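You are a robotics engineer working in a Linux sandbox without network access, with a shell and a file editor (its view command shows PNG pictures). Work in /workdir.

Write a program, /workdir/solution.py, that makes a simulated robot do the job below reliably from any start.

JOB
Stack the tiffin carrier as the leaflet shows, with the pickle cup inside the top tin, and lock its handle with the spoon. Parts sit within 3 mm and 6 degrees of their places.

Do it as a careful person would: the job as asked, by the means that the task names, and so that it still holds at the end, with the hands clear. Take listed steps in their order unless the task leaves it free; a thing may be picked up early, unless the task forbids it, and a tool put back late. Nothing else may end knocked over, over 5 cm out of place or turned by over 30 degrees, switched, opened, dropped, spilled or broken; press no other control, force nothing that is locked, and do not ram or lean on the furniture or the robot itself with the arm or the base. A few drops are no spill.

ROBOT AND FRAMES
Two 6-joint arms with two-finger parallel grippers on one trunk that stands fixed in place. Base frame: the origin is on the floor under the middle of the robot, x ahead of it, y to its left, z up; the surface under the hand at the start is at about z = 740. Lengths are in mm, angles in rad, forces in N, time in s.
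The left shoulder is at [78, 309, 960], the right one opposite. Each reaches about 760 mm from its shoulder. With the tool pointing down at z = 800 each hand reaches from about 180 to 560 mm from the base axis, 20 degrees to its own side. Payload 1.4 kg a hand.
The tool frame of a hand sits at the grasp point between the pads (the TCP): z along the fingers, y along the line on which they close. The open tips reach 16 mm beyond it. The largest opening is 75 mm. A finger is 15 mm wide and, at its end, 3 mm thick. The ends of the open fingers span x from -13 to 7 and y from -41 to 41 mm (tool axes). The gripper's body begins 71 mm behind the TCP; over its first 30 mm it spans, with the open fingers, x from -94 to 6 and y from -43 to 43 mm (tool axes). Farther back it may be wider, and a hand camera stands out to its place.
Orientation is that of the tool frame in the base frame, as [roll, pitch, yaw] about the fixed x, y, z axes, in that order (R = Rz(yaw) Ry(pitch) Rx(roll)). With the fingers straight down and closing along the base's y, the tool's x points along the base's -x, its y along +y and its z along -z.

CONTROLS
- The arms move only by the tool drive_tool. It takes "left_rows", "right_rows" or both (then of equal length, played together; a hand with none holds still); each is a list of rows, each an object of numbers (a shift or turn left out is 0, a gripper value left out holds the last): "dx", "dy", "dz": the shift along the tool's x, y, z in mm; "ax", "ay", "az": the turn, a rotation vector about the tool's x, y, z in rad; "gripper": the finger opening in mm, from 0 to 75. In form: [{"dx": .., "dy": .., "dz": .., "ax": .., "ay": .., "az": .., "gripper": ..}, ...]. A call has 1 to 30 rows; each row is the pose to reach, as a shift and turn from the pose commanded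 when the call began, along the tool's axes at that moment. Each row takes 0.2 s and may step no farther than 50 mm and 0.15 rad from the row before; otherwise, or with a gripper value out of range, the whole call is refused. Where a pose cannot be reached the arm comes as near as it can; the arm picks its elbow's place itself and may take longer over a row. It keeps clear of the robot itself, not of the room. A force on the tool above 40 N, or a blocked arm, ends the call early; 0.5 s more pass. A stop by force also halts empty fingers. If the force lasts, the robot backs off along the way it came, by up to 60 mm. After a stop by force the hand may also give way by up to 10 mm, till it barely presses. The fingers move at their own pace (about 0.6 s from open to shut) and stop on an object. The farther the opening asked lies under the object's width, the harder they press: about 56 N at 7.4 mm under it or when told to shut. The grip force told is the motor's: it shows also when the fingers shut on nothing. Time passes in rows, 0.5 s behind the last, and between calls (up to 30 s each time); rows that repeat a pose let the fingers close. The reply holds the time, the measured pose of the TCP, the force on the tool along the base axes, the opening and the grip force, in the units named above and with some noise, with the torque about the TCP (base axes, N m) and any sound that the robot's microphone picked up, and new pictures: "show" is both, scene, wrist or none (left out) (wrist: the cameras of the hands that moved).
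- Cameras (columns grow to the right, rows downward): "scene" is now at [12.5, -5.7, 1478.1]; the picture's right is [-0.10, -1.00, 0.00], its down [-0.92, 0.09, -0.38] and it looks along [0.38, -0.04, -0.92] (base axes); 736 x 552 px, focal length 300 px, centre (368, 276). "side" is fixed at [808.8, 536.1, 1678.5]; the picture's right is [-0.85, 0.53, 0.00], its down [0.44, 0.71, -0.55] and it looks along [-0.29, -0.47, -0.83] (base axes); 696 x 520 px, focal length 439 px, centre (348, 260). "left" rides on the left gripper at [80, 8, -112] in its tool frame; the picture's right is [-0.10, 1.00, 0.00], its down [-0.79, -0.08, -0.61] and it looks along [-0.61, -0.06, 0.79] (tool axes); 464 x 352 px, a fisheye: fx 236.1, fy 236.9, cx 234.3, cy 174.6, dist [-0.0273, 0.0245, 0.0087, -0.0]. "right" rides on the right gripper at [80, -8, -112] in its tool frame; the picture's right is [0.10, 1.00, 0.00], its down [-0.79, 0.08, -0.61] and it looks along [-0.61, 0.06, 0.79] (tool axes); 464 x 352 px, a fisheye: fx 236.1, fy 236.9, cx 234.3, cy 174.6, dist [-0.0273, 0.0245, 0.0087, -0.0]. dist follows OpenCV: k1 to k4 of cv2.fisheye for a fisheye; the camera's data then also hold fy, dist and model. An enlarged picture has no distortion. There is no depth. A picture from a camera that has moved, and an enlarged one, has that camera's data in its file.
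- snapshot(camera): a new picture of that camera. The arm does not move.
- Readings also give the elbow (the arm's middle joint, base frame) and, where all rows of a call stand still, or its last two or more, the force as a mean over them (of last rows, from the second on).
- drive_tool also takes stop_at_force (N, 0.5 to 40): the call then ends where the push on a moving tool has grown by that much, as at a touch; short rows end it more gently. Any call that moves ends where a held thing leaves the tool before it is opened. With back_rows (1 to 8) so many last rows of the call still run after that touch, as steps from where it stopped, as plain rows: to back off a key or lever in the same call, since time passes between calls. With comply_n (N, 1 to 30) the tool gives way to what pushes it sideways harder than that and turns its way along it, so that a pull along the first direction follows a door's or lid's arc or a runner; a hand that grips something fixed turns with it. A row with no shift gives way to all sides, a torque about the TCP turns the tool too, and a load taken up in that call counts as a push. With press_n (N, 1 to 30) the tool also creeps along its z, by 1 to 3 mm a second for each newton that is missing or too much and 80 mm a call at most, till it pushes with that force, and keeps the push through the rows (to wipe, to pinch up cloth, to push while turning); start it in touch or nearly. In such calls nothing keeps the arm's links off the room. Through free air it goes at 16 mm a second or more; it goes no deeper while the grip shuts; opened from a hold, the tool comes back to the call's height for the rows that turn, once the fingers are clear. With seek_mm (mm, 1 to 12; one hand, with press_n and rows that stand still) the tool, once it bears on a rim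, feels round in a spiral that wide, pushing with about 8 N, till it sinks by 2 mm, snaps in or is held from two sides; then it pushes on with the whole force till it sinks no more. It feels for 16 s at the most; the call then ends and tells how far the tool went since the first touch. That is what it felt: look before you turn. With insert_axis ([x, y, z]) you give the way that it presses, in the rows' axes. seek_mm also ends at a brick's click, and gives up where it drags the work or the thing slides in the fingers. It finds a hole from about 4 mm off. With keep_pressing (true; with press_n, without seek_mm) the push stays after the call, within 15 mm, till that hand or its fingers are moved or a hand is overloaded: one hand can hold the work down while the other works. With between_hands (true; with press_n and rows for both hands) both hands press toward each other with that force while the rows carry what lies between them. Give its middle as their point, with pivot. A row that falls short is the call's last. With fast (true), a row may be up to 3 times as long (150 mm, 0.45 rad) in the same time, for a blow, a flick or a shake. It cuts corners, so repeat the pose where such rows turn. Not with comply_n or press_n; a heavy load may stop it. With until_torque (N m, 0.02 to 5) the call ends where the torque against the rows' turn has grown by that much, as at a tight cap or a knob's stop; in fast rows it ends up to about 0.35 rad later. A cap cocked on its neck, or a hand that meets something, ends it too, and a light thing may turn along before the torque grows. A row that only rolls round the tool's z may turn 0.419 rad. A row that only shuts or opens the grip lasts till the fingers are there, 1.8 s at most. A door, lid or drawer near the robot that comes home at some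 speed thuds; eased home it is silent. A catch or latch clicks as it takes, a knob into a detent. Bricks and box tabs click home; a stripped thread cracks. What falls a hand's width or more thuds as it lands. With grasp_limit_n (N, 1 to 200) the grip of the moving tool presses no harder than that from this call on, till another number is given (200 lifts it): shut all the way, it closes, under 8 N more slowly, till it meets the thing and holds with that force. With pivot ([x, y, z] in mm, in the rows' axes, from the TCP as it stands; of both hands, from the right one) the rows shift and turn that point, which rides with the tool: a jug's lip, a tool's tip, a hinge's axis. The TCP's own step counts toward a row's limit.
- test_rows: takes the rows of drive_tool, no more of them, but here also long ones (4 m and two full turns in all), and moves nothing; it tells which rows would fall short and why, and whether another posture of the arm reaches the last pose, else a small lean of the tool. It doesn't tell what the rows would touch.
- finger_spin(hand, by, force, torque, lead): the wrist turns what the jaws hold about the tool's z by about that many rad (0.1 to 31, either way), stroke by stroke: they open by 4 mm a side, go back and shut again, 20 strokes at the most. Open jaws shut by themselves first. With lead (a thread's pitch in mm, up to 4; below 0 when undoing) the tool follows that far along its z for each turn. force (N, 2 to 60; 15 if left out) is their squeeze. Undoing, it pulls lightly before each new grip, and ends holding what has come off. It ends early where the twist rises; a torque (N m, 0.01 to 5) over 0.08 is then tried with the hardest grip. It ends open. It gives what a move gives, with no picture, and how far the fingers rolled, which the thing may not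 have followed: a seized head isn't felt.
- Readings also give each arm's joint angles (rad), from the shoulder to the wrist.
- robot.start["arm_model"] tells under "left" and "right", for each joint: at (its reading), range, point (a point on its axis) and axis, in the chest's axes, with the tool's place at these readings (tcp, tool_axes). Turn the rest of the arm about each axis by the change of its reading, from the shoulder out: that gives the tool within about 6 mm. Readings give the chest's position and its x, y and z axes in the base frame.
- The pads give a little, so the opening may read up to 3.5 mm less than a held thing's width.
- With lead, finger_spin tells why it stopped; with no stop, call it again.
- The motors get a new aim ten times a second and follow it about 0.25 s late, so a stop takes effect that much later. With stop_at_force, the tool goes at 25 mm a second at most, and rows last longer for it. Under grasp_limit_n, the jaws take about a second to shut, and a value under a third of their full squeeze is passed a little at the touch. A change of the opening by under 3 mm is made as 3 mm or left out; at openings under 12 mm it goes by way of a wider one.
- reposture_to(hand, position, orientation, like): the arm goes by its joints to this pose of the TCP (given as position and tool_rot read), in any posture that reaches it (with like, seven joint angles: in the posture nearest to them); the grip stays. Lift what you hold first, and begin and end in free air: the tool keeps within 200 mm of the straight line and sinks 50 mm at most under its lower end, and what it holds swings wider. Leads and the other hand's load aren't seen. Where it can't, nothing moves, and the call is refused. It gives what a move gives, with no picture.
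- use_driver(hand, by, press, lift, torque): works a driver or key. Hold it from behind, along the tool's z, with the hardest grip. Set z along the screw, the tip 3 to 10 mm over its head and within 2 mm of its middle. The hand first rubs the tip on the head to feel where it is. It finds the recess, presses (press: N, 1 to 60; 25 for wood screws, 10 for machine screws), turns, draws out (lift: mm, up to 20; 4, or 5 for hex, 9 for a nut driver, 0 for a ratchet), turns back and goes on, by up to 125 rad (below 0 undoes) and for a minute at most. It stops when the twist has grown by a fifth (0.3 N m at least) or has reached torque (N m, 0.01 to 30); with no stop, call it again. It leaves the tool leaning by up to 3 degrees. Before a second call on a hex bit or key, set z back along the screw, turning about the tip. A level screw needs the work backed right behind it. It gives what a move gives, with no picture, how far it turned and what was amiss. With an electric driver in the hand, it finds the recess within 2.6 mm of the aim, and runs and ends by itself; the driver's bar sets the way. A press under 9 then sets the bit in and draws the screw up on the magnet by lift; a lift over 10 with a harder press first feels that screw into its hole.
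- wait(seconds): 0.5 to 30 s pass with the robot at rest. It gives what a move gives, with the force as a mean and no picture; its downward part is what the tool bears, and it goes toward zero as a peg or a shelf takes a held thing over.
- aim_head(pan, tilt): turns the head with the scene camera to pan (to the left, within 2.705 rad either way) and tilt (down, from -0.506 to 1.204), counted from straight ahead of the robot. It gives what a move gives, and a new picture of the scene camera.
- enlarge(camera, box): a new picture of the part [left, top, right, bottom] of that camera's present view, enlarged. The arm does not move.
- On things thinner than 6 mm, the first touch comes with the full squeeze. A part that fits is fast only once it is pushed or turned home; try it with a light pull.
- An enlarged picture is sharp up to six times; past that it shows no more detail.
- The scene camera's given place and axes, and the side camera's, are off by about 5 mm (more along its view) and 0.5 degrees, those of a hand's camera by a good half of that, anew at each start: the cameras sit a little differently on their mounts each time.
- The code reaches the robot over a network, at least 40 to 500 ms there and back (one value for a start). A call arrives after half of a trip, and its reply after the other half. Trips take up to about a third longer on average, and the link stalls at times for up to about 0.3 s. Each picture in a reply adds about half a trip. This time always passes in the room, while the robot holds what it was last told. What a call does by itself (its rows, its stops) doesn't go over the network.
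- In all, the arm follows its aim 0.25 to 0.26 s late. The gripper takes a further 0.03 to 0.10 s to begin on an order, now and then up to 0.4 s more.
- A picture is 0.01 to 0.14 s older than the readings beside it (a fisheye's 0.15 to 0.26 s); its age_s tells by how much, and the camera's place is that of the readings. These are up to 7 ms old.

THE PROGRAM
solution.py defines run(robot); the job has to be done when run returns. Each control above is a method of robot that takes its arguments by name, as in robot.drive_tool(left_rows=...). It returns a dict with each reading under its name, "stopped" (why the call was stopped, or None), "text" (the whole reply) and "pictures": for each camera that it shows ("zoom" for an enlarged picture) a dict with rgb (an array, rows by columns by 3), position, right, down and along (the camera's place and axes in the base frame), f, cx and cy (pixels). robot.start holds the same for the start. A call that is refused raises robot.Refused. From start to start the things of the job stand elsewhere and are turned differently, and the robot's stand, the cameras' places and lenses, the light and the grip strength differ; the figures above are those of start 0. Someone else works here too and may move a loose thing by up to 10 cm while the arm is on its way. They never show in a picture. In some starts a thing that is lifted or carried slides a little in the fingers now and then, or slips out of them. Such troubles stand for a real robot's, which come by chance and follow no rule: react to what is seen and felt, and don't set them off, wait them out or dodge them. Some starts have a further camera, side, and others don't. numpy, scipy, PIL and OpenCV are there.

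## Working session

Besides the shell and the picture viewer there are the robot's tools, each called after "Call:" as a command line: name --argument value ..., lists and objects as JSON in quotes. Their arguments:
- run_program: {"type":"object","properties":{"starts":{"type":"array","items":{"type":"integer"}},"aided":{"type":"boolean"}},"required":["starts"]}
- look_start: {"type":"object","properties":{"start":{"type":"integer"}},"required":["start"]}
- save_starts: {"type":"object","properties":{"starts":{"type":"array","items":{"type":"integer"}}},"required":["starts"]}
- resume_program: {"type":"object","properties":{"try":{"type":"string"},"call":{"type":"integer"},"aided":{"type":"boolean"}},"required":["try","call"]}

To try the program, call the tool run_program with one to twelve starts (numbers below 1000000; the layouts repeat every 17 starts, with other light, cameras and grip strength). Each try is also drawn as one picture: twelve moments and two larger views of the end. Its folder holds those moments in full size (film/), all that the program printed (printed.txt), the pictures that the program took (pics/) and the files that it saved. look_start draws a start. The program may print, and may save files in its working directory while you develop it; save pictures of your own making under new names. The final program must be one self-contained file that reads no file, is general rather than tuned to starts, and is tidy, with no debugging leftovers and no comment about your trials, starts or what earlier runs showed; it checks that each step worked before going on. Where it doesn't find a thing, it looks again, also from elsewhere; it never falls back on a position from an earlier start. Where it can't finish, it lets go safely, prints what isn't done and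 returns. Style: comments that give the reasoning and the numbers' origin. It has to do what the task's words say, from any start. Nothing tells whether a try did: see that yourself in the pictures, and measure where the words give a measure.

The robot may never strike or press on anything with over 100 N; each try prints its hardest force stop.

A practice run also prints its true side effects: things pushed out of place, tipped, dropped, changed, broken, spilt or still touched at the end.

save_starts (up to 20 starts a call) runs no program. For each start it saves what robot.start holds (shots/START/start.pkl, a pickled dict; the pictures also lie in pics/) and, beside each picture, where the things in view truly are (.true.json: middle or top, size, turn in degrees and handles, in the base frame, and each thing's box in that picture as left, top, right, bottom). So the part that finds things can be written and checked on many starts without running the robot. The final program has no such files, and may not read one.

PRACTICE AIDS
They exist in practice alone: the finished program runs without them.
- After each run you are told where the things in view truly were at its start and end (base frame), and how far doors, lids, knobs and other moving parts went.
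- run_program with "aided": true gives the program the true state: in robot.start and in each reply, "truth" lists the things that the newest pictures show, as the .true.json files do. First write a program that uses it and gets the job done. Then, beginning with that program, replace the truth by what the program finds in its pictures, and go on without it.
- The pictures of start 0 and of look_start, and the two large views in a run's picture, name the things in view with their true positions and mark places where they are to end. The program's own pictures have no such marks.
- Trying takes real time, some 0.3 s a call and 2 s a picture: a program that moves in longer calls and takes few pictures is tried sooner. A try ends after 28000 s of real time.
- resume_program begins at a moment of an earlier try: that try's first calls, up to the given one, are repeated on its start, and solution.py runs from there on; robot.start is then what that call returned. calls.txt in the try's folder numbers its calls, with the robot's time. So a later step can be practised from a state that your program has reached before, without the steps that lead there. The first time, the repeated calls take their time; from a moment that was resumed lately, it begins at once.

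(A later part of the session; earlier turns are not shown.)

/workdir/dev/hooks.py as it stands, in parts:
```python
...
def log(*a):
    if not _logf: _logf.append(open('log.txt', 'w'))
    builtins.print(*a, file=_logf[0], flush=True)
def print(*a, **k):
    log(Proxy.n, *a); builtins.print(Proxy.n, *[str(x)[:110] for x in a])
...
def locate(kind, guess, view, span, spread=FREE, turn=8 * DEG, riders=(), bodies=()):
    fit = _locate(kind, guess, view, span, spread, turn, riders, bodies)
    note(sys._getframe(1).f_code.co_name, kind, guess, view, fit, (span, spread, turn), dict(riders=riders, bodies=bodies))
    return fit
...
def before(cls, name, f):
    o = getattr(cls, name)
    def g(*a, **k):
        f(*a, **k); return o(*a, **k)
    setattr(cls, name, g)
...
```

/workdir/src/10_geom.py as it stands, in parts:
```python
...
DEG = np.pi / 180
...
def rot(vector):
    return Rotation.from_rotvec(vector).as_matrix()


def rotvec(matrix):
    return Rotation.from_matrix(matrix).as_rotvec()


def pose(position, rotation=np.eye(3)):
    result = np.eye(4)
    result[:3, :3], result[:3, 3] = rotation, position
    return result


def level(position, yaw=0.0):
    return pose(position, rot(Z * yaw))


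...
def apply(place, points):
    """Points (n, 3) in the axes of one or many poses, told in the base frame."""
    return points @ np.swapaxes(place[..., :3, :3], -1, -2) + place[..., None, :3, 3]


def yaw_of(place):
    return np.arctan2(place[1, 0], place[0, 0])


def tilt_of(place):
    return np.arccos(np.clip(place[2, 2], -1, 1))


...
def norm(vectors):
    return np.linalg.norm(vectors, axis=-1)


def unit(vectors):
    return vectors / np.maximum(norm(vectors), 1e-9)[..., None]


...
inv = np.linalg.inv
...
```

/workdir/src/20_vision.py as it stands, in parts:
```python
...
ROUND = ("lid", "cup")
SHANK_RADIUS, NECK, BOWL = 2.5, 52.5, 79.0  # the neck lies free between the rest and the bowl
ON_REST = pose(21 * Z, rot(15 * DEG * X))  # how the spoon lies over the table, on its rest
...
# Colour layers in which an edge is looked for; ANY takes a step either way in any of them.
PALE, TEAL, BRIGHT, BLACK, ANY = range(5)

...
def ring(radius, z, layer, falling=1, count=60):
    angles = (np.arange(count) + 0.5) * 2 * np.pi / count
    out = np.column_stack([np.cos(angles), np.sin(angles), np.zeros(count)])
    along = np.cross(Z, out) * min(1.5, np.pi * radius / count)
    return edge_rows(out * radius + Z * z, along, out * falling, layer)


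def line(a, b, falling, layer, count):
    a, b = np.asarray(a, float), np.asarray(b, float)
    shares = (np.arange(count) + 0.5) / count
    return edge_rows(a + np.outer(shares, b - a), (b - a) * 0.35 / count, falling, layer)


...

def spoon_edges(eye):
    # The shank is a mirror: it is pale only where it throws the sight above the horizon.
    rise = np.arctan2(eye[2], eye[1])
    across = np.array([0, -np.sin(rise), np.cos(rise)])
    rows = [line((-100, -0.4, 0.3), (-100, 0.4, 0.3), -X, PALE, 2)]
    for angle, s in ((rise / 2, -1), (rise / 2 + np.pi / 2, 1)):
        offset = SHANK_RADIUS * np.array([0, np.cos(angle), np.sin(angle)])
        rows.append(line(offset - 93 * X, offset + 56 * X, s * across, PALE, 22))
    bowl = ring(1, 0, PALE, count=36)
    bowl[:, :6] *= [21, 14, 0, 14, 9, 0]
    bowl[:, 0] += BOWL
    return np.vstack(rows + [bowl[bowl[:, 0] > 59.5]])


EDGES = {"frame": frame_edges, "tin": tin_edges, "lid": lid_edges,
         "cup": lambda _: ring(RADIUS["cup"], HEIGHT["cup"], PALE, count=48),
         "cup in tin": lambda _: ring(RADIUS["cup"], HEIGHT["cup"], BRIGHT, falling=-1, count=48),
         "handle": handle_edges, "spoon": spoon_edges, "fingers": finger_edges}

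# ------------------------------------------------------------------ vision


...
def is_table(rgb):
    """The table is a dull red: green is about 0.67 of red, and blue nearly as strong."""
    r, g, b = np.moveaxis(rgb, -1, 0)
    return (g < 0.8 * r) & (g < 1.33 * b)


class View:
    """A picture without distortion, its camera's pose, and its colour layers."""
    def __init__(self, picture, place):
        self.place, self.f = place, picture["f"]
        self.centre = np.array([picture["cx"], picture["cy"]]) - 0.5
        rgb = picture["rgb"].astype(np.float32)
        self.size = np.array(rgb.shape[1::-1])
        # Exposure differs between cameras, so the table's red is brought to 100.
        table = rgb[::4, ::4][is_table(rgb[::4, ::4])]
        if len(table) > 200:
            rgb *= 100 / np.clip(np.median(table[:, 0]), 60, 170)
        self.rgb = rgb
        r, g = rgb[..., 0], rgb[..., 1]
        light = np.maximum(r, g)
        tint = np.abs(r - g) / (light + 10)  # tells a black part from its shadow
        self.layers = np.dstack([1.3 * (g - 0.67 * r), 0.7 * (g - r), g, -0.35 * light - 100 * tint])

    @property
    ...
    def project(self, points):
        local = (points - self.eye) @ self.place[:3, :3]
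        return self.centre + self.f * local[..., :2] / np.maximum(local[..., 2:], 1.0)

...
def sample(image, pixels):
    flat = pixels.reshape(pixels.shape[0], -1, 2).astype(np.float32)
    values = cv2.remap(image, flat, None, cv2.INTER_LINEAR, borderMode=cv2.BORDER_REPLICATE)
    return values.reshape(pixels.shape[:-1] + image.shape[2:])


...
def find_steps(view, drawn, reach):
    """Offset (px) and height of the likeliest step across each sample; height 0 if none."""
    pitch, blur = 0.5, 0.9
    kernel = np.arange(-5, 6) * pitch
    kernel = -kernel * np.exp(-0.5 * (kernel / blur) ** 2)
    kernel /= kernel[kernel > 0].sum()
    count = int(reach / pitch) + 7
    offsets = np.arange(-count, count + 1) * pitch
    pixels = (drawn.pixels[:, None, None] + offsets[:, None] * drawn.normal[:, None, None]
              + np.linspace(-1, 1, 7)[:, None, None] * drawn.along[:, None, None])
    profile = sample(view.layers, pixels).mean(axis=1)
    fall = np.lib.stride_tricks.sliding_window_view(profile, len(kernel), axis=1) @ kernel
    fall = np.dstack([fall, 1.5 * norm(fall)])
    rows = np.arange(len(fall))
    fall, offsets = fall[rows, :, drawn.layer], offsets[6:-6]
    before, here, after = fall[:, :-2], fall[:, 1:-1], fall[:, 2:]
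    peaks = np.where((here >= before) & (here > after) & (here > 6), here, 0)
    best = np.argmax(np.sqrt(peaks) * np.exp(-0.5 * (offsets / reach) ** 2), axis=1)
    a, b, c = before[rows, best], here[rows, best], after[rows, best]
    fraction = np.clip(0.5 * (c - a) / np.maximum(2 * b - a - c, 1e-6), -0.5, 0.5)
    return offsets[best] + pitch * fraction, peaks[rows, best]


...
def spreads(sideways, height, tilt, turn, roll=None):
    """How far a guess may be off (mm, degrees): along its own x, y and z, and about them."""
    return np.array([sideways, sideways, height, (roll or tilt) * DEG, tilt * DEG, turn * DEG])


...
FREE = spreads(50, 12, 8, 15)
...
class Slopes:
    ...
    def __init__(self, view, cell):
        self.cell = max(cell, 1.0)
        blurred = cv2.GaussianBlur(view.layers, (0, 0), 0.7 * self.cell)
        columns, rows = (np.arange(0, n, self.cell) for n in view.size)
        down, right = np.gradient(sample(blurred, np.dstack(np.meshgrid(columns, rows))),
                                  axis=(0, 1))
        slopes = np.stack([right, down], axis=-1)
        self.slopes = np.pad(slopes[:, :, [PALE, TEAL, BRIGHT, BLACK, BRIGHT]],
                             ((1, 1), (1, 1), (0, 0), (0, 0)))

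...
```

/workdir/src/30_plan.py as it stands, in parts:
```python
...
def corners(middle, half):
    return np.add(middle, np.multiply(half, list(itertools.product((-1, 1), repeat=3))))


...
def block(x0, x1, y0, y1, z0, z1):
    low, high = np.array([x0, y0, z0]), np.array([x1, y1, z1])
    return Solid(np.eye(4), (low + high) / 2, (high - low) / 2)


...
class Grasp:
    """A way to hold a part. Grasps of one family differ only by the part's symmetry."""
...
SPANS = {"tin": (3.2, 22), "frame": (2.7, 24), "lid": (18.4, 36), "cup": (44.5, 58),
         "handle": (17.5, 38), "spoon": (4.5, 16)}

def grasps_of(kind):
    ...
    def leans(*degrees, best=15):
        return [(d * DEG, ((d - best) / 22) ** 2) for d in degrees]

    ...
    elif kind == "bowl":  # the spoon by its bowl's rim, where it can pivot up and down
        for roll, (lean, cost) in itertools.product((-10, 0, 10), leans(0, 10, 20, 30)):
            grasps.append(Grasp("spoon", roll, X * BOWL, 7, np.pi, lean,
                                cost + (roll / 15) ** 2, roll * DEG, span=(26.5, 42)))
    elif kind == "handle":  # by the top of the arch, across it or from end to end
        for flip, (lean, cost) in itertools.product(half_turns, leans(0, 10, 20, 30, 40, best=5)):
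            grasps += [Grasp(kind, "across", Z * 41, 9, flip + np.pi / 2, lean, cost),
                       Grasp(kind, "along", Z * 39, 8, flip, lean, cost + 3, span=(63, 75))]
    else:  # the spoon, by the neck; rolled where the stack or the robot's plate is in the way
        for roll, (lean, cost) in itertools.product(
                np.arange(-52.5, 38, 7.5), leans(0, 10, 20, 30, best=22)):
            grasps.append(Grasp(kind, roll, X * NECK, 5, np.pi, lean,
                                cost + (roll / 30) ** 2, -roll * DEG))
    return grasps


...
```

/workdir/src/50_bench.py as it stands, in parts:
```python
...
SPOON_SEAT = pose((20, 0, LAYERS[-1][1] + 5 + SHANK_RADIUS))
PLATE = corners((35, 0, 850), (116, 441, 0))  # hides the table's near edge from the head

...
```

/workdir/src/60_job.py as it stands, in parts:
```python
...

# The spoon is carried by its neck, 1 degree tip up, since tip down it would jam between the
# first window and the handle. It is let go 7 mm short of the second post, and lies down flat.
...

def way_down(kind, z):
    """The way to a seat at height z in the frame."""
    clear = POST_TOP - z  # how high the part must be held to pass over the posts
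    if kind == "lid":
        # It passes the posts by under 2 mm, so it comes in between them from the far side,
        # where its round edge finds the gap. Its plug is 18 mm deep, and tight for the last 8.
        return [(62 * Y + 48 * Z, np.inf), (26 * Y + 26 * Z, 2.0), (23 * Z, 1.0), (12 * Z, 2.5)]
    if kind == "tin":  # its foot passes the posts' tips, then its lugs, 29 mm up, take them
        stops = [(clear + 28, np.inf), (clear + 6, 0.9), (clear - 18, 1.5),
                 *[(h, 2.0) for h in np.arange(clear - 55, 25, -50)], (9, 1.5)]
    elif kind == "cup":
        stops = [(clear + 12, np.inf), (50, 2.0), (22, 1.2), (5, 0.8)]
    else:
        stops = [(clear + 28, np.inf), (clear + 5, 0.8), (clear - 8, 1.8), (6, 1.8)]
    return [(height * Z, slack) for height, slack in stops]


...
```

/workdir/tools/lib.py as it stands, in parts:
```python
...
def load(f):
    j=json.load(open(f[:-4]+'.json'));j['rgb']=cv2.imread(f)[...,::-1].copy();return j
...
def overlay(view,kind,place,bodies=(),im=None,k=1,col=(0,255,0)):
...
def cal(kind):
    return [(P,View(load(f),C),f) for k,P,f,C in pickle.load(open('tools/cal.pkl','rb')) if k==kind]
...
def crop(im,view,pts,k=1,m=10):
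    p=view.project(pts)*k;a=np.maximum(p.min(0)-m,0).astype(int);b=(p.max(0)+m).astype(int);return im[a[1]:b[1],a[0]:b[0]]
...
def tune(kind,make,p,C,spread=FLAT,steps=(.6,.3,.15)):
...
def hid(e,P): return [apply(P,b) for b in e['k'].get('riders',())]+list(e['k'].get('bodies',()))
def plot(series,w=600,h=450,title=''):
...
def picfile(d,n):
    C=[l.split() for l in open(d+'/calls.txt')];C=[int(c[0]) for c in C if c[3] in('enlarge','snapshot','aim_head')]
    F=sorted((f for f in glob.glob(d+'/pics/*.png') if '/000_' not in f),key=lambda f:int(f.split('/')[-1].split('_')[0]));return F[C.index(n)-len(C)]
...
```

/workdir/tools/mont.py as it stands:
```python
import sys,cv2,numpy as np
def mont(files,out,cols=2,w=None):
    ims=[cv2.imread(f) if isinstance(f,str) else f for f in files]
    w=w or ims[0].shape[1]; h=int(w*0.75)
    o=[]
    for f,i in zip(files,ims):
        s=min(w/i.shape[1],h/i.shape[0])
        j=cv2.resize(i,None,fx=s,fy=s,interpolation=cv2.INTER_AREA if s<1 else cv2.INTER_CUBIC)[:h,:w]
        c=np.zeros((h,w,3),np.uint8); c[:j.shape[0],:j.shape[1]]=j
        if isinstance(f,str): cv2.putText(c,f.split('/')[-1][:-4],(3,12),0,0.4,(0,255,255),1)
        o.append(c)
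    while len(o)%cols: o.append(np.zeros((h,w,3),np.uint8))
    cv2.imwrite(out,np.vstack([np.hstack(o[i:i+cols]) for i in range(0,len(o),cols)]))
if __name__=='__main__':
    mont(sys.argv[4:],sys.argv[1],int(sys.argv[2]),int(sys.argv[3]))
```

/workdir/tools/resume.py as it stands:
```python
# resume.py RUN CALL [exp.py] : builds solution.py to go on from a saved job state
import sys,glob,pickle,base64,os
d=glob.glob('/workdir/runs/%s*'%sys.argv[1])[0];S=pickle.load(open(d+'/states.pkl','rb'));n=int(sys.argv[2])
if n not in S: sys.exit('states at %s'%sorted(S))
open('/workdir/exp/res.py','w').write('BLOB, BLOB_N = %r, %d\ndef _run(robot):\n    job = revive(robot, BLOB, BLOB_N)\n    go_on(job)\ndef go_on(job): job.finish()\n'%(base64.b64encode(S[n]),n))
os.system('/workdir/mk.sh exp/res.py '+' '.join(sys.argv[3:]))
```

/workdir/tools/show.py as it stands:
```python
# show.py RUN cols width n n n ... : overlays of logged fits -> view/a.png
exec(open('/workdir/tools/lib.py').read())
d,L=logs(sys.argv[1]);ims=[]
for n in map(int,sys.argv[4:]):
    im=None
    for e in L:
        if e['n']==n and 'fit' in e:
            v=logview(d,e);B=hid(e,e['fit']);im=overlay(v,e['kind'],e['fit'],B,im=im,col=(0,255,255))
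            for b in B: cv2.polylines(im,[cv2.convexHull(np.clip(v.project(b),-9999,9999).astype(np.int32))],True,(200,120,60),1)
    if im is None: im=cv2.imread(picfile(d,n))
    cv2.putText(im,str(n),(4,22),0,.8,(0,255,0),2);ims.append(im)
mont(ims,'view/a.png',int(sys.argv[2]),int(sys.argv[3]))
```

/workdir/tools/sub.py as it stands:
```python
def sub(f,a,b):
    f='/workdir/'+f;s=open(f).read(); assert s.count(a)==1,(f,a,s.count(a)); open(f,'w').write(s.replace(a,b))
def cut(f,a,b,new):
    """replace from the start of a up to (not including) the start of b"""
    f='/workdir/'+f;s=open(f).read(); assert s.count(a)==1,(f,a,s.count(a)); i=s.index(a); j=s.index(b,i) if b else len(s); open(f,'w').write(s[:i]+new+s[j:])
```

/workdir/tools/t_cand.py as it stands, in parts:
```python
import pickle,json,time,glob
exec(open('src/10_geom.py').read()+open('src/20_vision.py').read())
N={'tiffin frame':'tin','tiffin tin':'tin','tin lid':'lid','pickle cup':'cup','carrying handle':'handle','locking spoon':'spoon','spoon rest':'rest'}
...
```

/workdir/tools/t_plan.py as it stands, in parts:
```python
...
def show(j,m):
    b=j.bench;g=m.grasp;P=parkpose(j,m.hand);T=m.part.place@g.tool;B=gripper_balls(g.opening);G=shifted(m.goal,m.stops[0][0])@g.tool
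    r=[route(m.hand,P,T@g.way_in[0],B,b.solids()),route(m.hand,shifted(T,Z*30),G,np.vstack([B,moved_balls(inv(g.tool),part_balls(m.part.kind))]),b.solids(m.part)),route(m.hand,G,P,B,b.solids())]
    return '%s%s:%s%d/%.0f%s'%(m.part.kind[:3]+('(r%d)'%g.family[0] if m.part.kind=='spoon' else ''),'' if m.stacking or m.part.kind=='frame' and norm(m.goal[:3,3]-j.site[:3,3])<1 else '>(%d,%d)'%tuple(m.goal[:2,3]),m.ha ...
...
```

```bash
cd /workdir && grep -v '^  File\|^    \|Traceback' runs/027_start10/log.txt | cut -c1-250 | head -14; python3 tools/show.py 027_start10 3 1500 511 513 $(grep sight_part runs/027_start10/log.txt | tail -1 | awk '{print $1}')
```

```text
 511 examine    spoon  0.55/0.55 [200.4 -44.7 761. ] t15.0 y-77 d[-0.6  1.3  0. ] r[-0.  -0.   0.8] F[0 0 0] T 194 -52 761 y-75 t15
TAKE 511 t=0 spoon right [200.4 -44.7 761. ] -> [349.1 -48.2 896.2] lean 30 cost 3.7 -15.0
 513 sight_part spoon  0.70/0.70 [192.8 -52.3 758.1] t12.4 y-77 d[-7.6 -7.6 -3. ] r[0.4 2.8 0.2] F[1 0 1] T 194 -52 761 y-75 t15
 515 sight_part spoon  0.69/0.69 [198.7 -41.9 760.1] t13.5 y-77 d[-1.7  2.8 -1. ] r[-2.2  1.1  0.2] F[0 0 2] T 194 -52 761 y-75 t15
 517 sight_part spoon  0.64/0.64 [200.3 -44.5 760.9] t14.4 y-77 d[-0.1  0.2 -0.1] r[-0.1  0.6 -0.1] F[-1 -2  1] T 194 -52 761 y-75 t15
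   force 520 [-1.6 -6.2 13.7] [208.5, -105.5, 774.1]
   force 521 [-0.5 -5.2 15.6] [208.7, -105.3, 773.9]
 522 sight_part spoon  0.68/0.65 [200.4 -46.5 763.4] t18.1 y-77 d[ 0.  -1.8  2.4] r[ 1.1 -2.9  0.2] F[ 0 -5 16] T 194 -51 761 y-75 t15
   force 524 [-0.3 -2.9 12.3] [208.7, -105.4, 773.0]
   force 525 [-2.  -3.6 12.4] [208.9, -105.3, 772.9]
   force 526 [-0.2 -2.8 11.7] [209.1, -105.2, 772.9]
 527 sight_part spoon  0.66/0.64 [201.1 -44.8 760.8] t15.6 y-76 d[ 0.7 -0.1 -0.2] r[-0.3 -0.7  0.3] F[ 0 -3 12] T 194 -50 761 y-75 t15
   !! 528 None ["right hand out of reach, approached as far as the arm can: row 1 (row 1: the arm would meet the robot's body; short by 3.0 mm and 0.017 rad)"]
<run_path>.Setback: the right arm was stopped: out of reach
```

View /workdir/view/a.png

```text
read_image /workdir/view/a.png failed: ret.returncode=1, ret.stderr=b'convert: the picture is 4500x1125 pixels; each side may be at most 4096\n'
```

```bash
cd /workdir && python3 tools/show.py 027_start10 3 520 511 517 522
```

```text
(no output)
```

View /workdir/view/a.png

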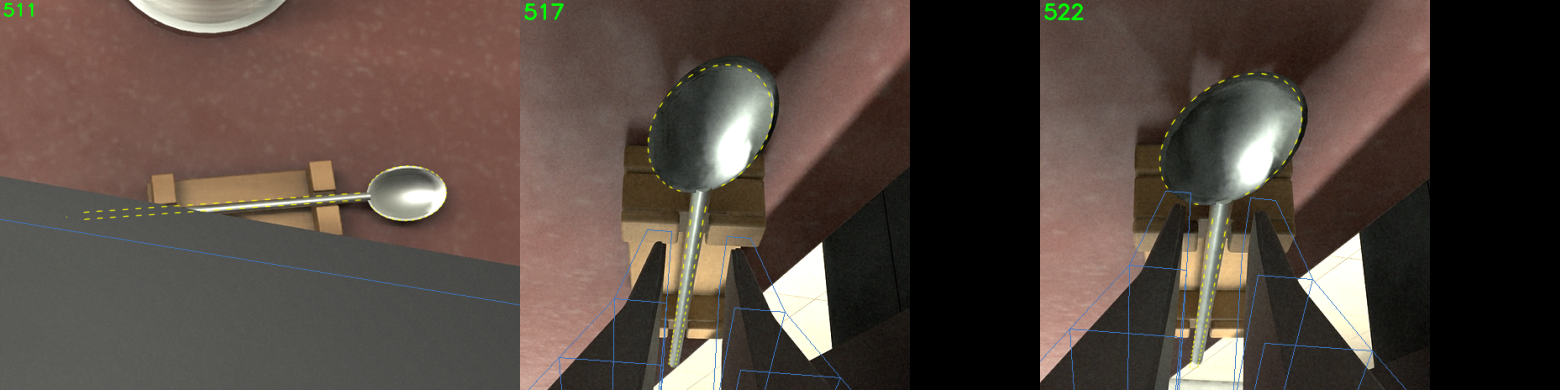

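```bash
cd /workdir
cat > /tmp/a.py <<'E'
exec(open('/workdir/tools/lib.py').read())
out=[]
for d in sorted(glob.glob('runs/0[12]*')):
    if not os.path.exists(d+'/log.pkl'): continue
    try: L=pickle.load(open(d+'/log.pkl','rb'))
    except Exception: continue
    s=[]
    for e in L:
        if isinstance(e,dict) and e.get('kind')=='spoon' and e.get('share',0)>.45 and 'cam' in e:
            try: f=picfile(d,e['n'])
            except Exception: continue
            out.append((f,e));s.append('%d%s%.2f'%(e['n'],'H' if e['cam'][2,3]>1300 else 'W',e['share']))
    if s: print(d,' '.join(s[:14]))
pickle.dump(out,open('tools/spoons.pkl','wb'))
E
python3 /tmp/a.py; python3 -c "
import pickle
print([(f) for k,P,f,C in pickle.load(open('/workdir/tools/cal.pkl','rb')) if k=='spoon'])"
```

```text
runs/011_start12 29H0.80 74H0.76 92H0.77 110H0.76 128H0.76 225H0.76 248H0.76 269H0.76 292H0.77 317H0.76 346H0.77 367H0.76 388H0.77 409H0.76
runs/015_start0 24H0.74 58H0.59 72H0.61 86H0.60 100H0.63 114H0.61 128H0.60 142H0.60 156H0.61 170H0.59
runs/015_start10 23H0.60 60H0.54 97H0.53 136H0.53 157H0.53 178H0.54 199H0.53 220H0.53 256H0.55 318H0.54 374H0.55 420H0.54
runs/015_start12 25H0.80 214H0.76
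runs/015_start3 23H0.83 61H0.75 120H0.75
runs/021_start0 24H0.70
runs/021_start10 20H0.58
runs/021_start12 25H0.80
runs/021_start3 23H0.80
runs/022_start0 24H0.73 26W0.79
runs/022_start2 24H0.73 26W0.84
runs/022_start7 20H0.72 22W0.87 24W0.92 26W0.90 30W0.89 32W0.89 34W0.86
runs/023_start0 24H0.73 26W0.83 30W0.92 32W0.91 34W0.87 36W0.73 38W0.75 51W0.76 53W0.72
runs/023_start2 24H0.73 26W0.93 28W0.93 32W0.94 34W0.90 36W0.82 38W0.61 51W0.84 53W0.76
runs/024_start10 511W0.60 522H0.55 528W0.68 540H0.55 542W0.67 547W0.66 549W0.68 561H0.55 567W0.69 579H0.55 581W0.72 586W0.62 588W0.67 591W0.64
runs/026_start10 512W0.60
runs/027_start10 511H0.55 513W0.70 515W0.69 517W0.64 522W0.68 527W0.66
['runs/010_start0/pics/022_zoom.png', 'runs/010_start1/pics/023_zoom.png', 'runs/010_start19/pics/022_zoom.png', 'runs/010_start20/pics/022_zoom.png', 'runs/010_start22/pics/022_zoom.png', 'runs/010_start23/pics/022_zoom.png', 'runs/010_start26/pics/022_zoom.png', 'runs/010_start29/pics/022_zoom.png', 'runs/010_start32/pics/022_zoom.png', 'runs/010_start8/pics/022_zoom.png']
```

```bash
cd /workdir && cat > /tmp/a.py <<'E'
exec(open('/workdir/tools/lib.py').read())
S=pickle.load(open('tools/spoons.pkl','rb'))
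pick=[('021_start0',24),('021_start12',25),('021_start3',23),('022_start2',24),('027_start10',511),('022_start7',26),('023_start0',32),('023_start2',32),('027_start10',513),('027_start10',517)]
rows=[]
for r,n in pick:
    f,e=[(f,e) for f,e in S if r+'/' in f and e['n']==n][0]
    v=View(load(f),e['cam']);P=e['fit']
    eye=(v.eye-P[:3,3])@P[:3,:3];rise=np.arctan2(eye[2],eye[1]);ac=np.array([0,-np.sin(rise),np.cos(rise)])
    xs=np.arange(-106,106,1/3.6);ys=np.arange(-19,19,1/3.6)
    pts=xs[None,:,None]*X+ys[:,None,None]*ac
    im=sample(v.rgb,v.project(apply(P,pts.reshape(-1,3))).reshape(len(ys),len(xs),2))
    im=np.clip(im[...,::-1]*1.3,0,255).astype(np.uint8).copy()
    cv2.putText(im,'%s %d'%(r,n),(2,12),0,.45,(0,255,0));rows.append(im)
cv2.imwrite('view/a.png',np.hstack([np.vstack(rows[:5]),np.vstack(rows[5:])]))
E
python3 /tmp/a.py
```

```text
(no output)
```

View /workdir/view/a.png

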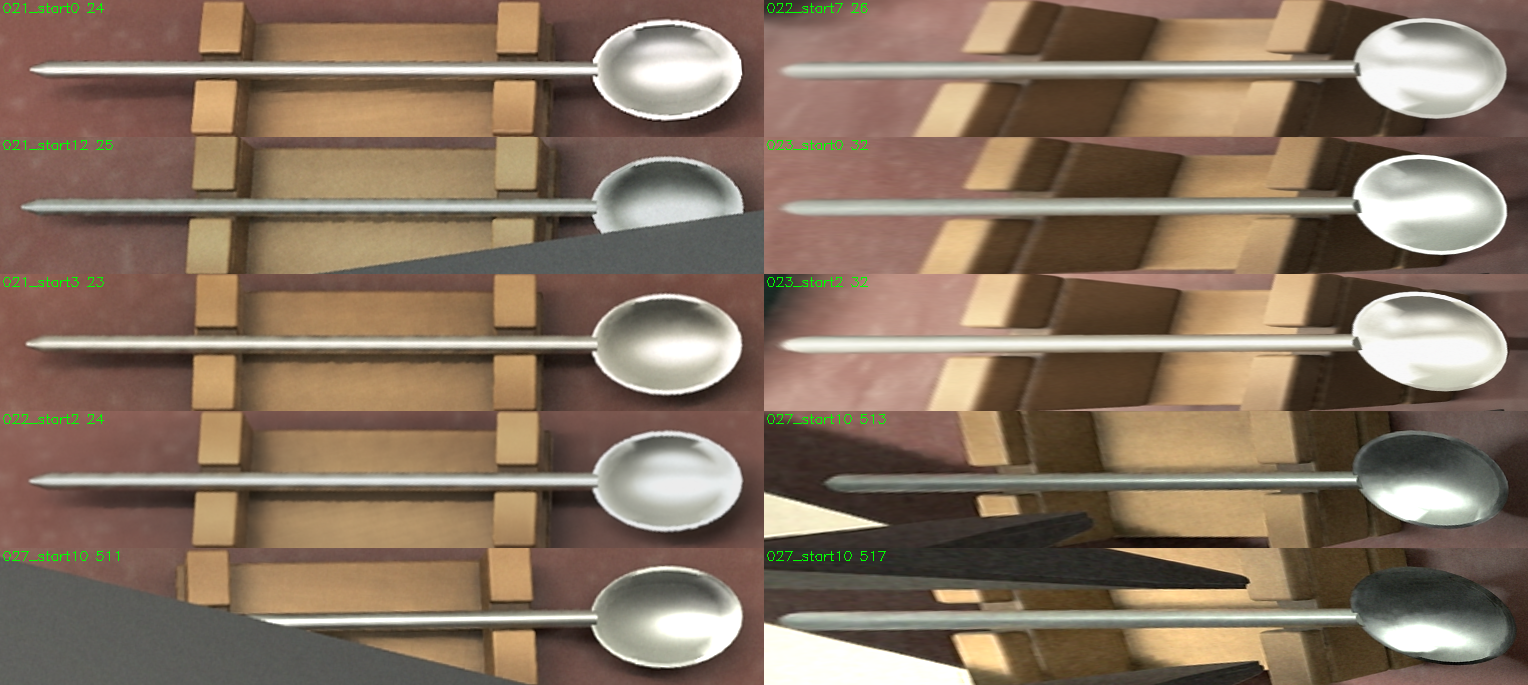

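```bash
cd /workdir && python3 - <<'E'
exec(open('tools/sub.py').read())
f='src/20_vision.py'
if 'STEEL' not in open(f).read():
    sub(f,'PALE, TEAL, BRIGHT, BLACK, ANY = range(5)','PALE, TEAL, BRIGHT, BLACK, STEEL, ANY = range(6)')
    sub(f,'''        self.layers = np.dstack([1.3 * (g - 0.67 * r), 0.7 * (g - r), g, -0.35 * light - 100 * tint])
''','''        # A mirror may be white or nearly black, but it is greyer than table, wood and lids.
        steel = 25 * np.log(light + 10) - 130 * np.abs(r - (g + b) / 2) / (light + 10)
        self.layers = np.dstack([1.3 * (g - 0.67 * r), 0.7 * (g - r), g,
                                 -0.35 * light - 100 * tint, steel])
''')
    sub(f,'r, g = rgb[..., 0], rgb[..., 1]','r, g, b = np.moveaxis(rgb, -1, 0)')
    sub(f,'1.5 * norm(fall)])','1.5 * norm(fall[..., :STEEL])])')
    sub(f,'[PALE, TEAL, BRIGHT, BLACK, BRIGHT]','[PALE, TEAL, BRIGHT, BLACK, STEEL, BRIGHT]')
    sub('src/50_bench.py','corners((35, 0, 850), (116, 441, 0))','corners((35, 0, 850), (128, 445, 0))')
E
cat > /tmp/a.py <<'E'
exec(open('/workdir/tools/lib.py').read())
S=pickle.load(open('tools/spoons.pkl','rb'))
pick=[('021_start0',24),('021_start12',25),('021_start3',23),('022_start2',24),('022_start7',20),('022_start7',26),('023_start0',32),('023_start2',32),('027_start10',513),('027_start10',517),('024_start10',528),('022_start7',22)]
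ser=[]
for r,n in pick:
    f,e=[(f,e) for f,e in S if r+'/' in f and e['n']==n][0]
    v=View(load(f),e['cam']);P=e['fit']
    eye=(v.eye-P[:3,3])@P[:3,:3];rise=np.arctan2(eye[2],eye[1]);ac=np.array([0,-np.sin(rise),np.cos(rise)])
    ys=np.arange(-5,5,.25);o=[]
    for xs in(np.arange(-90,-65,.5),np.arange(-20,15,.5)):
        pts=xs[None,:,None]*X+ys[:,None,None]*ac
        p=sample(v.layers,v.project(apply(P,pts.reshape(-1,3))).reshape(len(ys),len(xs),2))[...,STEEL].mean(1);o.append((ys,p))
    ser.append(o);print(r,n,'rise %.0f'%(rise/DEG),'tilt %.0f'%(tilt_of(P)/DEG))
cv2.imwrite('view/a.png',np.hstack([plot([s[k] for s in ser[a:b]],380,300,t) for t,k,a,b in(('head table',0,0,5),('head wood',1,0,5),('wrist table',0,5,12),('wrist wood',1,5,12))]))
E
python3 /tmp/a.py
```

```text
021_start0 24 rise 112 tilt 0
021_start12 25 rise 103 tilt 0
021_start3 23 rise 107 tilt 0
022_start2 24 rise 108 tilt 0
022_start7 20 rise 110 tilt 0
022_start7 26 rise 86 tilt 0
023_start0 32 rise 83 tilt 15
023_start2 32 rise 81 tilt 15
027_start10 513 rise 70 tilt 12
027_start10 517 rise 70 tilt 14
024_start10 528 rise 76 tilt 14
022_start7 22 rise 71 tilt 13
```

View /workdir/view/a.png

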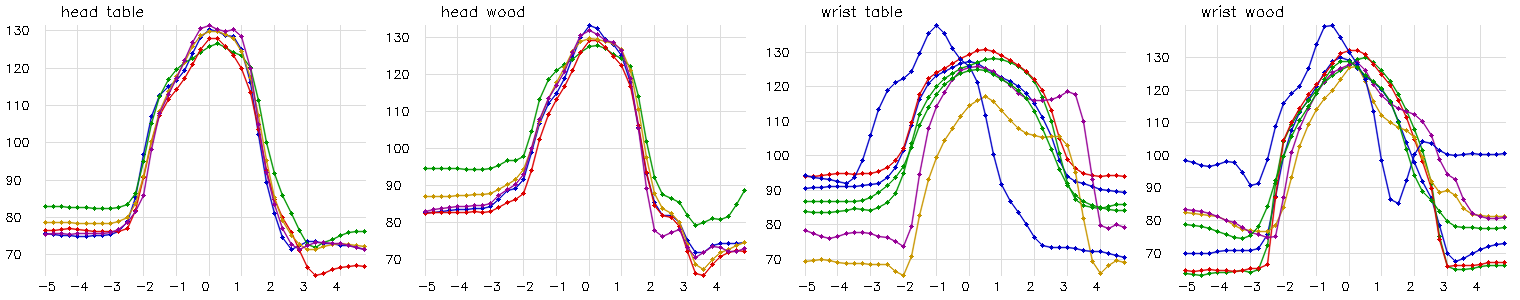

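```bash
cd /workdir && cat > tools/t_spoon.py <<'E'
exec(open('/workdir/tools/lib.py').read())
PLATE = corners((35, 0, 850), (128, 445, 0))
S=pickle.load(open('tools/spoons.pkl','rb'))
def make(eye,a=21,b=14,z=0,c=79,cone=7,tip=.7,end=100,p=2):
    rise = np.arctan2(eye[2], eye[1])
    across = np.array([0, -np.sin(rise), np.cos(rise)])
    rows = [line(-end*X-0.4*across, -end*X+0.4*across, -X, STEEL, 2)]
    for s in (-1, 1):
        side = np.vstack([line((-end,tip,0), (cone-end, SHANK_RADIUS, 0), s * across, STEEL, 2),
                          line((cone-end, SHANK_RADIUS, 0), (56, SHANK_RADIUS, 0), s * across, STEEL, 22)])
        lengthwise = np.abs(unit(eye - side[:, :3])[:, 0]) ** p
        share = s * lengthwise + (1 - lengthwise) * np.sin((s + 1) * np.pi / 4 - rise / 2)
        side[:, 1:3] = np.outer(side[:, 1] * share, across[1:])
        side[:, 4:6] = np.outer(side[:, 4] * share, across[1:])
        rows.append(side)
    bowl = ring(1, z, STEEL, count=36)
    bowl[:, :6] *= [a, b, 1, 14, 9, 0]
    bowl[:, 0] += c
    return np.vstack(rows + [bowl[bowl[:, 0] > 59.5]])
EDGES['spoon']=make
C=[];seen=set()
for f,e in S:
    H=e['cam'][2,3]>1300
    if H and f.split('/')[1][4:] in seen or '024_' in f and e['n']>550: continue
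    if H: seen.add(f.split('/')[1][4:])
    v=View(load(f),e['cam']);B=[PLATE] if H else hid(e,e['fit'])
    G=level(e['fit'][:3,3],yaw_of(e['fit']))@pose(0*X,rot(X*15*DEG)) if e['who']!='sight_load' else e['fit']
    fit=locate('spoon',G,v,14,spreads(50,5,.5,15) if H else FREE,bodies=B)
    T=[t for t in e.get('truth') or [] if t['name']=='locking spoon']
    print(f[5:17],e['n'],'H' if H else 'W','%.2f -> %.2f/%.2f'%(e['share'],fit.share,fit.seen),(inv(G)@fit.place)[:3,3],rotvec((inv(G)@fit.place)[:3,:3])/DEG,'yaw %.1f'%(yaw_of(fit.place)/DEG),T and T[0]['yaw'])
    C.append((fit.place,v,B))
tune('spoon',make,dict(a=21,b=14,z=0,cone=7,tip=.7,end=100,p=2),C,spreads(50,.3,.3,15))
E
python3 tools/t_spoon.py | tail -45
```

```text
011_start12/ 29 H 0.80 -> 0.94/0.80 [0.4 0.  1. ] [ 0.   0.1 -0.1] yaw -98.3 -98.0
015_start0/p 24 H 0.74 -> 0.95/0.95 [-0.2  0.5 -4.4] [-0.  -0.  -0.2] yaw -100.6 -101.0
015_start10/ 23 H 0.60 -> 0.76/0.62 [ 0.8  1.6 -2.6] [ 0.  -0.2 -1.2] yaw -76.3 -75.0
015_start3/p 23 H 0.83 -> 0.94/0.94 [ 0.2 -0.  -1.9] [-0.   0.  -0.1] yaw -95.2 -95.0
022_start0/p 26 W 0.79 -> 0.84/0.84 [1.5 0.2 0.3] [-1.1  2.4 -0.4] yaw -104.3 -101.0
022_start2/p 24 H 0.73 -> 0.94/0.94 [ 0.2 -0.2  1. ] [ 0.  -0.1 -0.2] yaw -90.8 -90.0
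022_start2/p 26 W 0.84 -> 0.82/0.82 [0.7 0.2 0.5] [ 0.9  1.2 -0.4] yaw -88.7 -90.0
022_start7/p 20 H 0.72 -> 0.98/0.98 [ 0.3  0.1 -1.6] [ 0.  -0.1 -0.1] yaw -80.6 -80.0
022_start7/p 22 W 0.87 -> 0.86/0.86 [1.1 0.1 0.8] [-2.1 -0.3  0.2] yaw -80.6 -80.0
022_start7/p 24 W 0.92 -> 0.87/0.87 [ 0.5 -0.2  0.6] [-14.2   0.1   0.2] yaw -80.4 -80.0
022_start7/p 26 W 0.90 -> 0.88/0.88 [ 0.5 -0.1  0.5] [-14.7   0.1   0.2] yaw -80.6 -80.0
022_start7/p 30 W 0.89 -> 0.95/0.95 [ 0.5 -0.2  0.4] [-14.8  -0.2   0.2] yaw -81.8 -82.0
022_start7/p 32 W 0.89 -> 0.94/0.94 [ 0.5 -0.1  0.4] [-14.8   0.2   0.2] yaw -80.2 -82.0
022_start7/p 34 W 0.86 -> 0.90/0.74 [ 0.3 -0.3  0.3] [0.1 0.1 0.2] yaw -78.1 -80.0
023_start0/p 26 W 0.83 -> 0.84/0.79 [1.  0.2 0.7] [-1.6  4.2 -1.1] yaw -104.2 -101.0
023_start0/p 30 W 0.92 -> 0.94/0.94 [ 0.6 -0.2  0.5] [-0.1 -0.3  0.2] yaw -100.5 -101.0
023_start0/p 32 W 0.91 -> 0.96/0.96 [ 0.6 -0.1  0.4] [0.2 0.2 0.1] yaw -100.5 -101.0
023_start0/p 34 W 0.87 -> 0.94/0.76 [ 0.6 -0.1  0.4] [0.1 0.  0.1] yaw -100.8 -101.0
023_start0/p 36 W 0.73 -> 0.99/0.82 [-0.3  0.3  0.1] [-0.2  0.1 -0.1] yaw -100.6 -101.0
023_start0/p 38 W 0.75 -> 0.99/0.82 [-0.3  0.3  0. ] [-0.2  0.1 -0.1] yaw -100.8 -101.0
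023_start0/p 51 W 0.76 -> 1.00/0.83 [-0.2  0.3  0. ] [-0.1  0.1 -0.1] yaw -100.9 -101.0
023_start0/p 53 W 0.72 -> 1.00/0.81 [-0.5  0.3 -0.1] [-0.1  0.1 -0.1] yaw -101.1 -102.0
023_start2/p 26 W 0.93 -> 0.89/0.89 [ 0.7 -0.2  0.5] [ 1.   1.1 -0.2] yaw -88.6 -90.0
023_start2/p 28 W 0.93 -> 0.88/0.88 [ 0.2 -0.2  0.3] [0.1 0.3 0.1] yaw -90.6 -90.0
023_start2/p 32 W 0.94 -> 0.91/0.91 [ 0.2 -0.2  0.3] [0.2 0.2 0.1] yaw -90.7 -90.0
023_start2/p 34 W 0.90 -> 0.89/0.74 [-0.  -0.2  0.2] [0.  0.1 0.1] yaw -91.0 -90.0
023_start2/p 36 W 0.82 -> 0.99/0.82 [0.8 0.3 0.1] [-0.2 -0.3 -0.1] yaw -91.0 -90.0
023_start2/p 38 W 0.61 -> 0.97/0.80 [11.3  0.3  0.1] [ 0.  -3.7  0.5] yaw -92.0 -91.0
023_start2/p 51 W 0.84 -> 0.99/0.82 [-0.7  0.3 -0.1] [-0.1  0.1 -0.1] yaw -93.1 -92.0
023_start2/p 53 W 0.76 -> 0.96/0.80 [-0.5  0.2 -0.1] [-0.   0.1 -0.1] yaw -94.1 -93.0
024_start10/ 511 W 0.60 -> 0.74/0.74 [ 1.1 -0.4  0.9] [-2.4 -1.2  1.1] yaw -76.2 -75.0
024_start10/ 528 W 0.68 -> 0.78/0.78 [-0.9  2.5  6.3] [-1.5 -2.  -0.1] yaw -76.1 -75.0
024_start10/ 542 W 0.67 -> 0.79/0.79 [0.6 0.6 1. ] [-2.  -1.4  0.1] yaw -76.1 -75.0
024_start10/ 547 W 0.66 -> 0.82/0.82 [-0.3 -0.4  0.2] [-0.1  0.5  0.2] yaw -77.1 -75.0
024_start10/ 549 W 0.68 -> 0.82/0.82 [-0.5 -0.5  0.2] [-0.2  0.4  0.2] yaw -76.6 -75.0
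026_start10/ 512 W 0.60 -> 0.72/0.72 [0.7 0.  1.5] [-2.5 -1.3  0.8] yaw -76.1 -75.0
027_start10/ 513 W 0.70 -> 0.81/0.81 [ 2.9 -0.4  0.3] [ 0.2 -0.6  0.8] yaw -76.0 -75.0
027_start10/ 515 W 0.69 -> 0.80/0.80 [5.  0.3 2.7] [ 2.9 -1.9  0.8] yaw -76.3 -75.0
027_start10/ 517 W 0.64 -> 0.82/0.82 [ 2.  -0.1  1.5] [0.1 0.1 0.3] yaw -76.5 -75.0
027_start10/ 522 W 0.68 -> 0.75/0.72 [ 2.4 -0.6  0.2] [ 4.8 -0.5  0.6] yaw -76.1 -75.0
027_start10/ 527 W 0.66 -> 0.76/0.73 [-1.1 -0.4  0.5] [-0.1  0.4  0.2] yaw -76.1 -75.0
0.758
0.769 {'a': 21, 'b': 14, 'z': 0.3, 'cone': 5.8, 'tip': 0.7, 'end': 100, 'p': 3.5}
```

```bash
cd /workdir && python3 - <<'E'
exec(open('tools/sub.py').read())
cut('src/20_vision.py','def spoon_edges(eye):','EDGES = {','''def spoon_edges(eye):
    rise = np.arctan2(eye[2], eye[1])
    across = np.array([0, -np.sin(rise), np.cos(rise)])
    rows = [line(-100 * X - 0.4 * across, -100 * X + 0.4 * across, -X, STEEL, 2)]
    for s in (-1, 1):
        side = np.vstack([line((-100, 0.7, 0), (-94, SHANK_RADIUS, 0), s * across, STEEL, 2),
                          line((-94, SHANK_RADIUS, 0), (56, SHANK_RADIUS, 0), s * across, STEEL, 22)])
        # The shank is a mirror. Seen squarely, it is grey only where it throws the sight above
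        # the horizon; seen lengthwise, it is grey from side to side.
        lengthwise = np.abs(unit(eye - side[:, :3])[:, 0]) ** 3
        share = s * lengthwise + (1 - lengthwise) * np.sin((s + 1) * np.pi / 4 - rise / 2)
        for column in (1, 4):
            side[:, column:column + 2] = np.outer(side[:, column] * share, across[1:])
        rows.append(side)
    bowl = ring(1, 0.3, STEEL, count=36)
    bowl[:, :6] *= [21, 14, 1, 14, 9, 0]
    bowl[:, 0] += BOWL
    return np.vstack(rows + [bowl[bowl[:, 0] > 59.5]])


''')
E
cat > /tmp/a.py <<'E'
exec(open('/workdir/tools/lib.py').read())
S=pickle.load(open('tools/spoons.pkl','rb'));ims=[]
for r,n in [('024_start10',528),('023_start0',26),('022_start2',26)]:
    f,e=[(f,e) for f,e in S if r+'/' in f and e['n']==n][0]
    v=View(load(f),e['cam']);P=locate('spoon',level(e['fit'][:3,3],yaw_of(e['fit']))@pose(0*X,rot(X*15*DEG)),v,10,bodies=hid(e,e['fit'])).place@inv(ON_REST)
    k=2;im=overlay(v,'spoon',P@ON_REST,k=k)
    for z,x0,x1,col in((24,-52,-40,(0,0,255)),(24,32,44,(0,0,255)),(8,-40,32,(255,0,0))):
        q=v.project(apply(P,np.array([(x0,-18,z),(x1,-18,z),(x1,18,z),(x0,18,z)],float)))
        cv2.polylines(im,[np.rint((q+.5)*k-.5).astype(np.int32)],True,col,1)
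    ims.append(crop(im,v,apply(P,corners((0,0,12),(70,35,12))),k))
mont(ims,'view/a.png',3,480)
E
python3 /tmp/a.py
```

```text
(no output)
```

View /workdir/view/a.png

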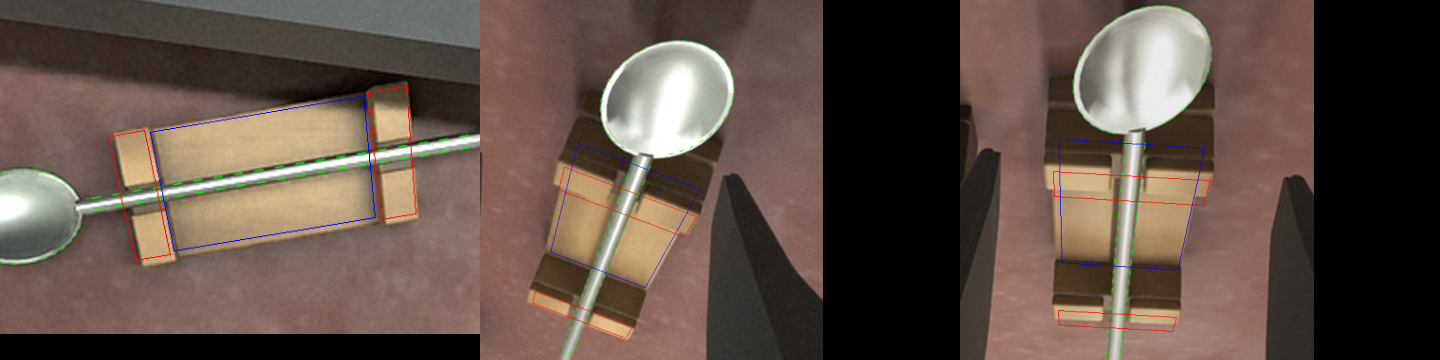

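```bash
cd /workdir && python3 - <<'E'
exec(open('tools/sub.py').read())
sub('src/20_vision.py','SHANK_RADIUS, NECK, BOWL = 2.5, 52.5, 79.0  # the neck lies free between the rest and the bowl','SHANK_RADIUS, BOWL = 2.5, 79.0')
cut('src/30_plan.py','    else:  # the spoon, by the neck','    return grasps','''    else:
        # The spoon by its shank, as near the bowl as the rest's block at x = 31 allows;
        # rolled where the robot's plate is in the way.
        for roll, (lean, cost) in itertools.product(
                np.arange(-52.5, 16, 7.5), leans(0, 10, 20, 30, best=22)):
            grasps.append(Grasp(kind, roll, X * 18, 4.5, np.pi, lean,
                                cost + ((roll + 15) / 30) ** 2, -roll * DEG))
''')
sub('src/30_plan.py','"spoon": (4.5, 16)','"spoon": (4.5, 15)')
cut('src/60_job.py','# The spoon is carried by its neck','def way_down','''# Held by its shank, the spoon goes in till the fingers near the first post, 44 mm short of home.
# Its tip comes over the handle's end 106 mm before that, and to the post's face 96 mm before.
THREADED = pose((44, 0, 0.6))  # from its seat, in the middle of the window
THREADING = [(150 * X + 6 * Z, np.inf), (114 * X + 2 * Z, 0.9), (100 * X, 0.7), (87 * X, 1.5),
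             (70 * X, 1.5), (35 * X, 1.5), (0 * X, 1.0)]


''')
E
python3 tools/resume.py 024_start10 508 exp/e24.py
```

```text
(no output)
```

Call:
resume_program --try "024_start10" --call 508 --aided true

```text
start 10: the program ran to its end; ended at 872 s after 31 calls; force stops 0; side effects: tiffin spoon is still touched; picture: runs/028_start10/film.png
truly, at the start (base frame, mm): tiffin frame middle [404.0, 7.0, 829.0], turned -95.0 degrees; tiffin tin middle [520.0, 186.0, 764.0], turned -118.0 degrees; tin lid middle [312.0, 173.0, 750.0], turned -92.0 degrees; tiffin tin middle [586.0, -75.0, 764.0], turned 104.0 degrees; tin lid middle [340.0, -147.0, 750.0], turned -79.0 degrees; tiffin tin middle [366.0, 466.0, 764.0], turned -42.0 degrees; tin lid middle [364.0, -316.0, 750.0], turned 48.0 degrees; pickle cup middle [316.0, 278.0, 752.0], turned -176.0 degrees; carrying handle middle [285.0, 20.0, 763.0], turned -90.0 degrees; locking spoon middle [194.0, -52.0, 761.0], turned -75.0 degrees; spoon rest middle [193.0, -47.0, 752.0], turned -75.0 degrees
truly, at the end (base frame, mm): tiffin frame middle [348.0, -4.0, 829.0], turned -95.0 degrees; tiffin tin middle [349.0, -5.0, 815.0], turned 85.0 degrees; tin lid middle [349.0, -6.0, 878.0], turned -69.0 degrees; tiffin tin middle [349.0, -5.0, 862.0], turned -95.0 degrees; tin lid middle [348.0, -5.0, 785.0], turned -64.0 degrees; tiffin tin middle [348.0, -4.0, 769.0], turned -95.0 degrees; tin lid middle [349.0, -4.0, 832.0], turned -158.0 degrees; carrying handle middle [348.0, -3.0, 912.0], turned -96.0 degrees; locking spoon middle [448.0, -251.0, 796.0], turned -149.0 degrees; spoon rest middle [193.0, -47.0, 752.0], turned -75.0 degrees; stock carton middle [770.0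, -500.0, 795.0], turned -87.0 degrees
520 lifted [193.0, -53.0, 790.0] -75.0 15 [782.0, 797.0]
522 arrived [447.0, -250.0, 796.0] -149.0 2 [790.0, 802.0]
spo@511 cpu 5
```

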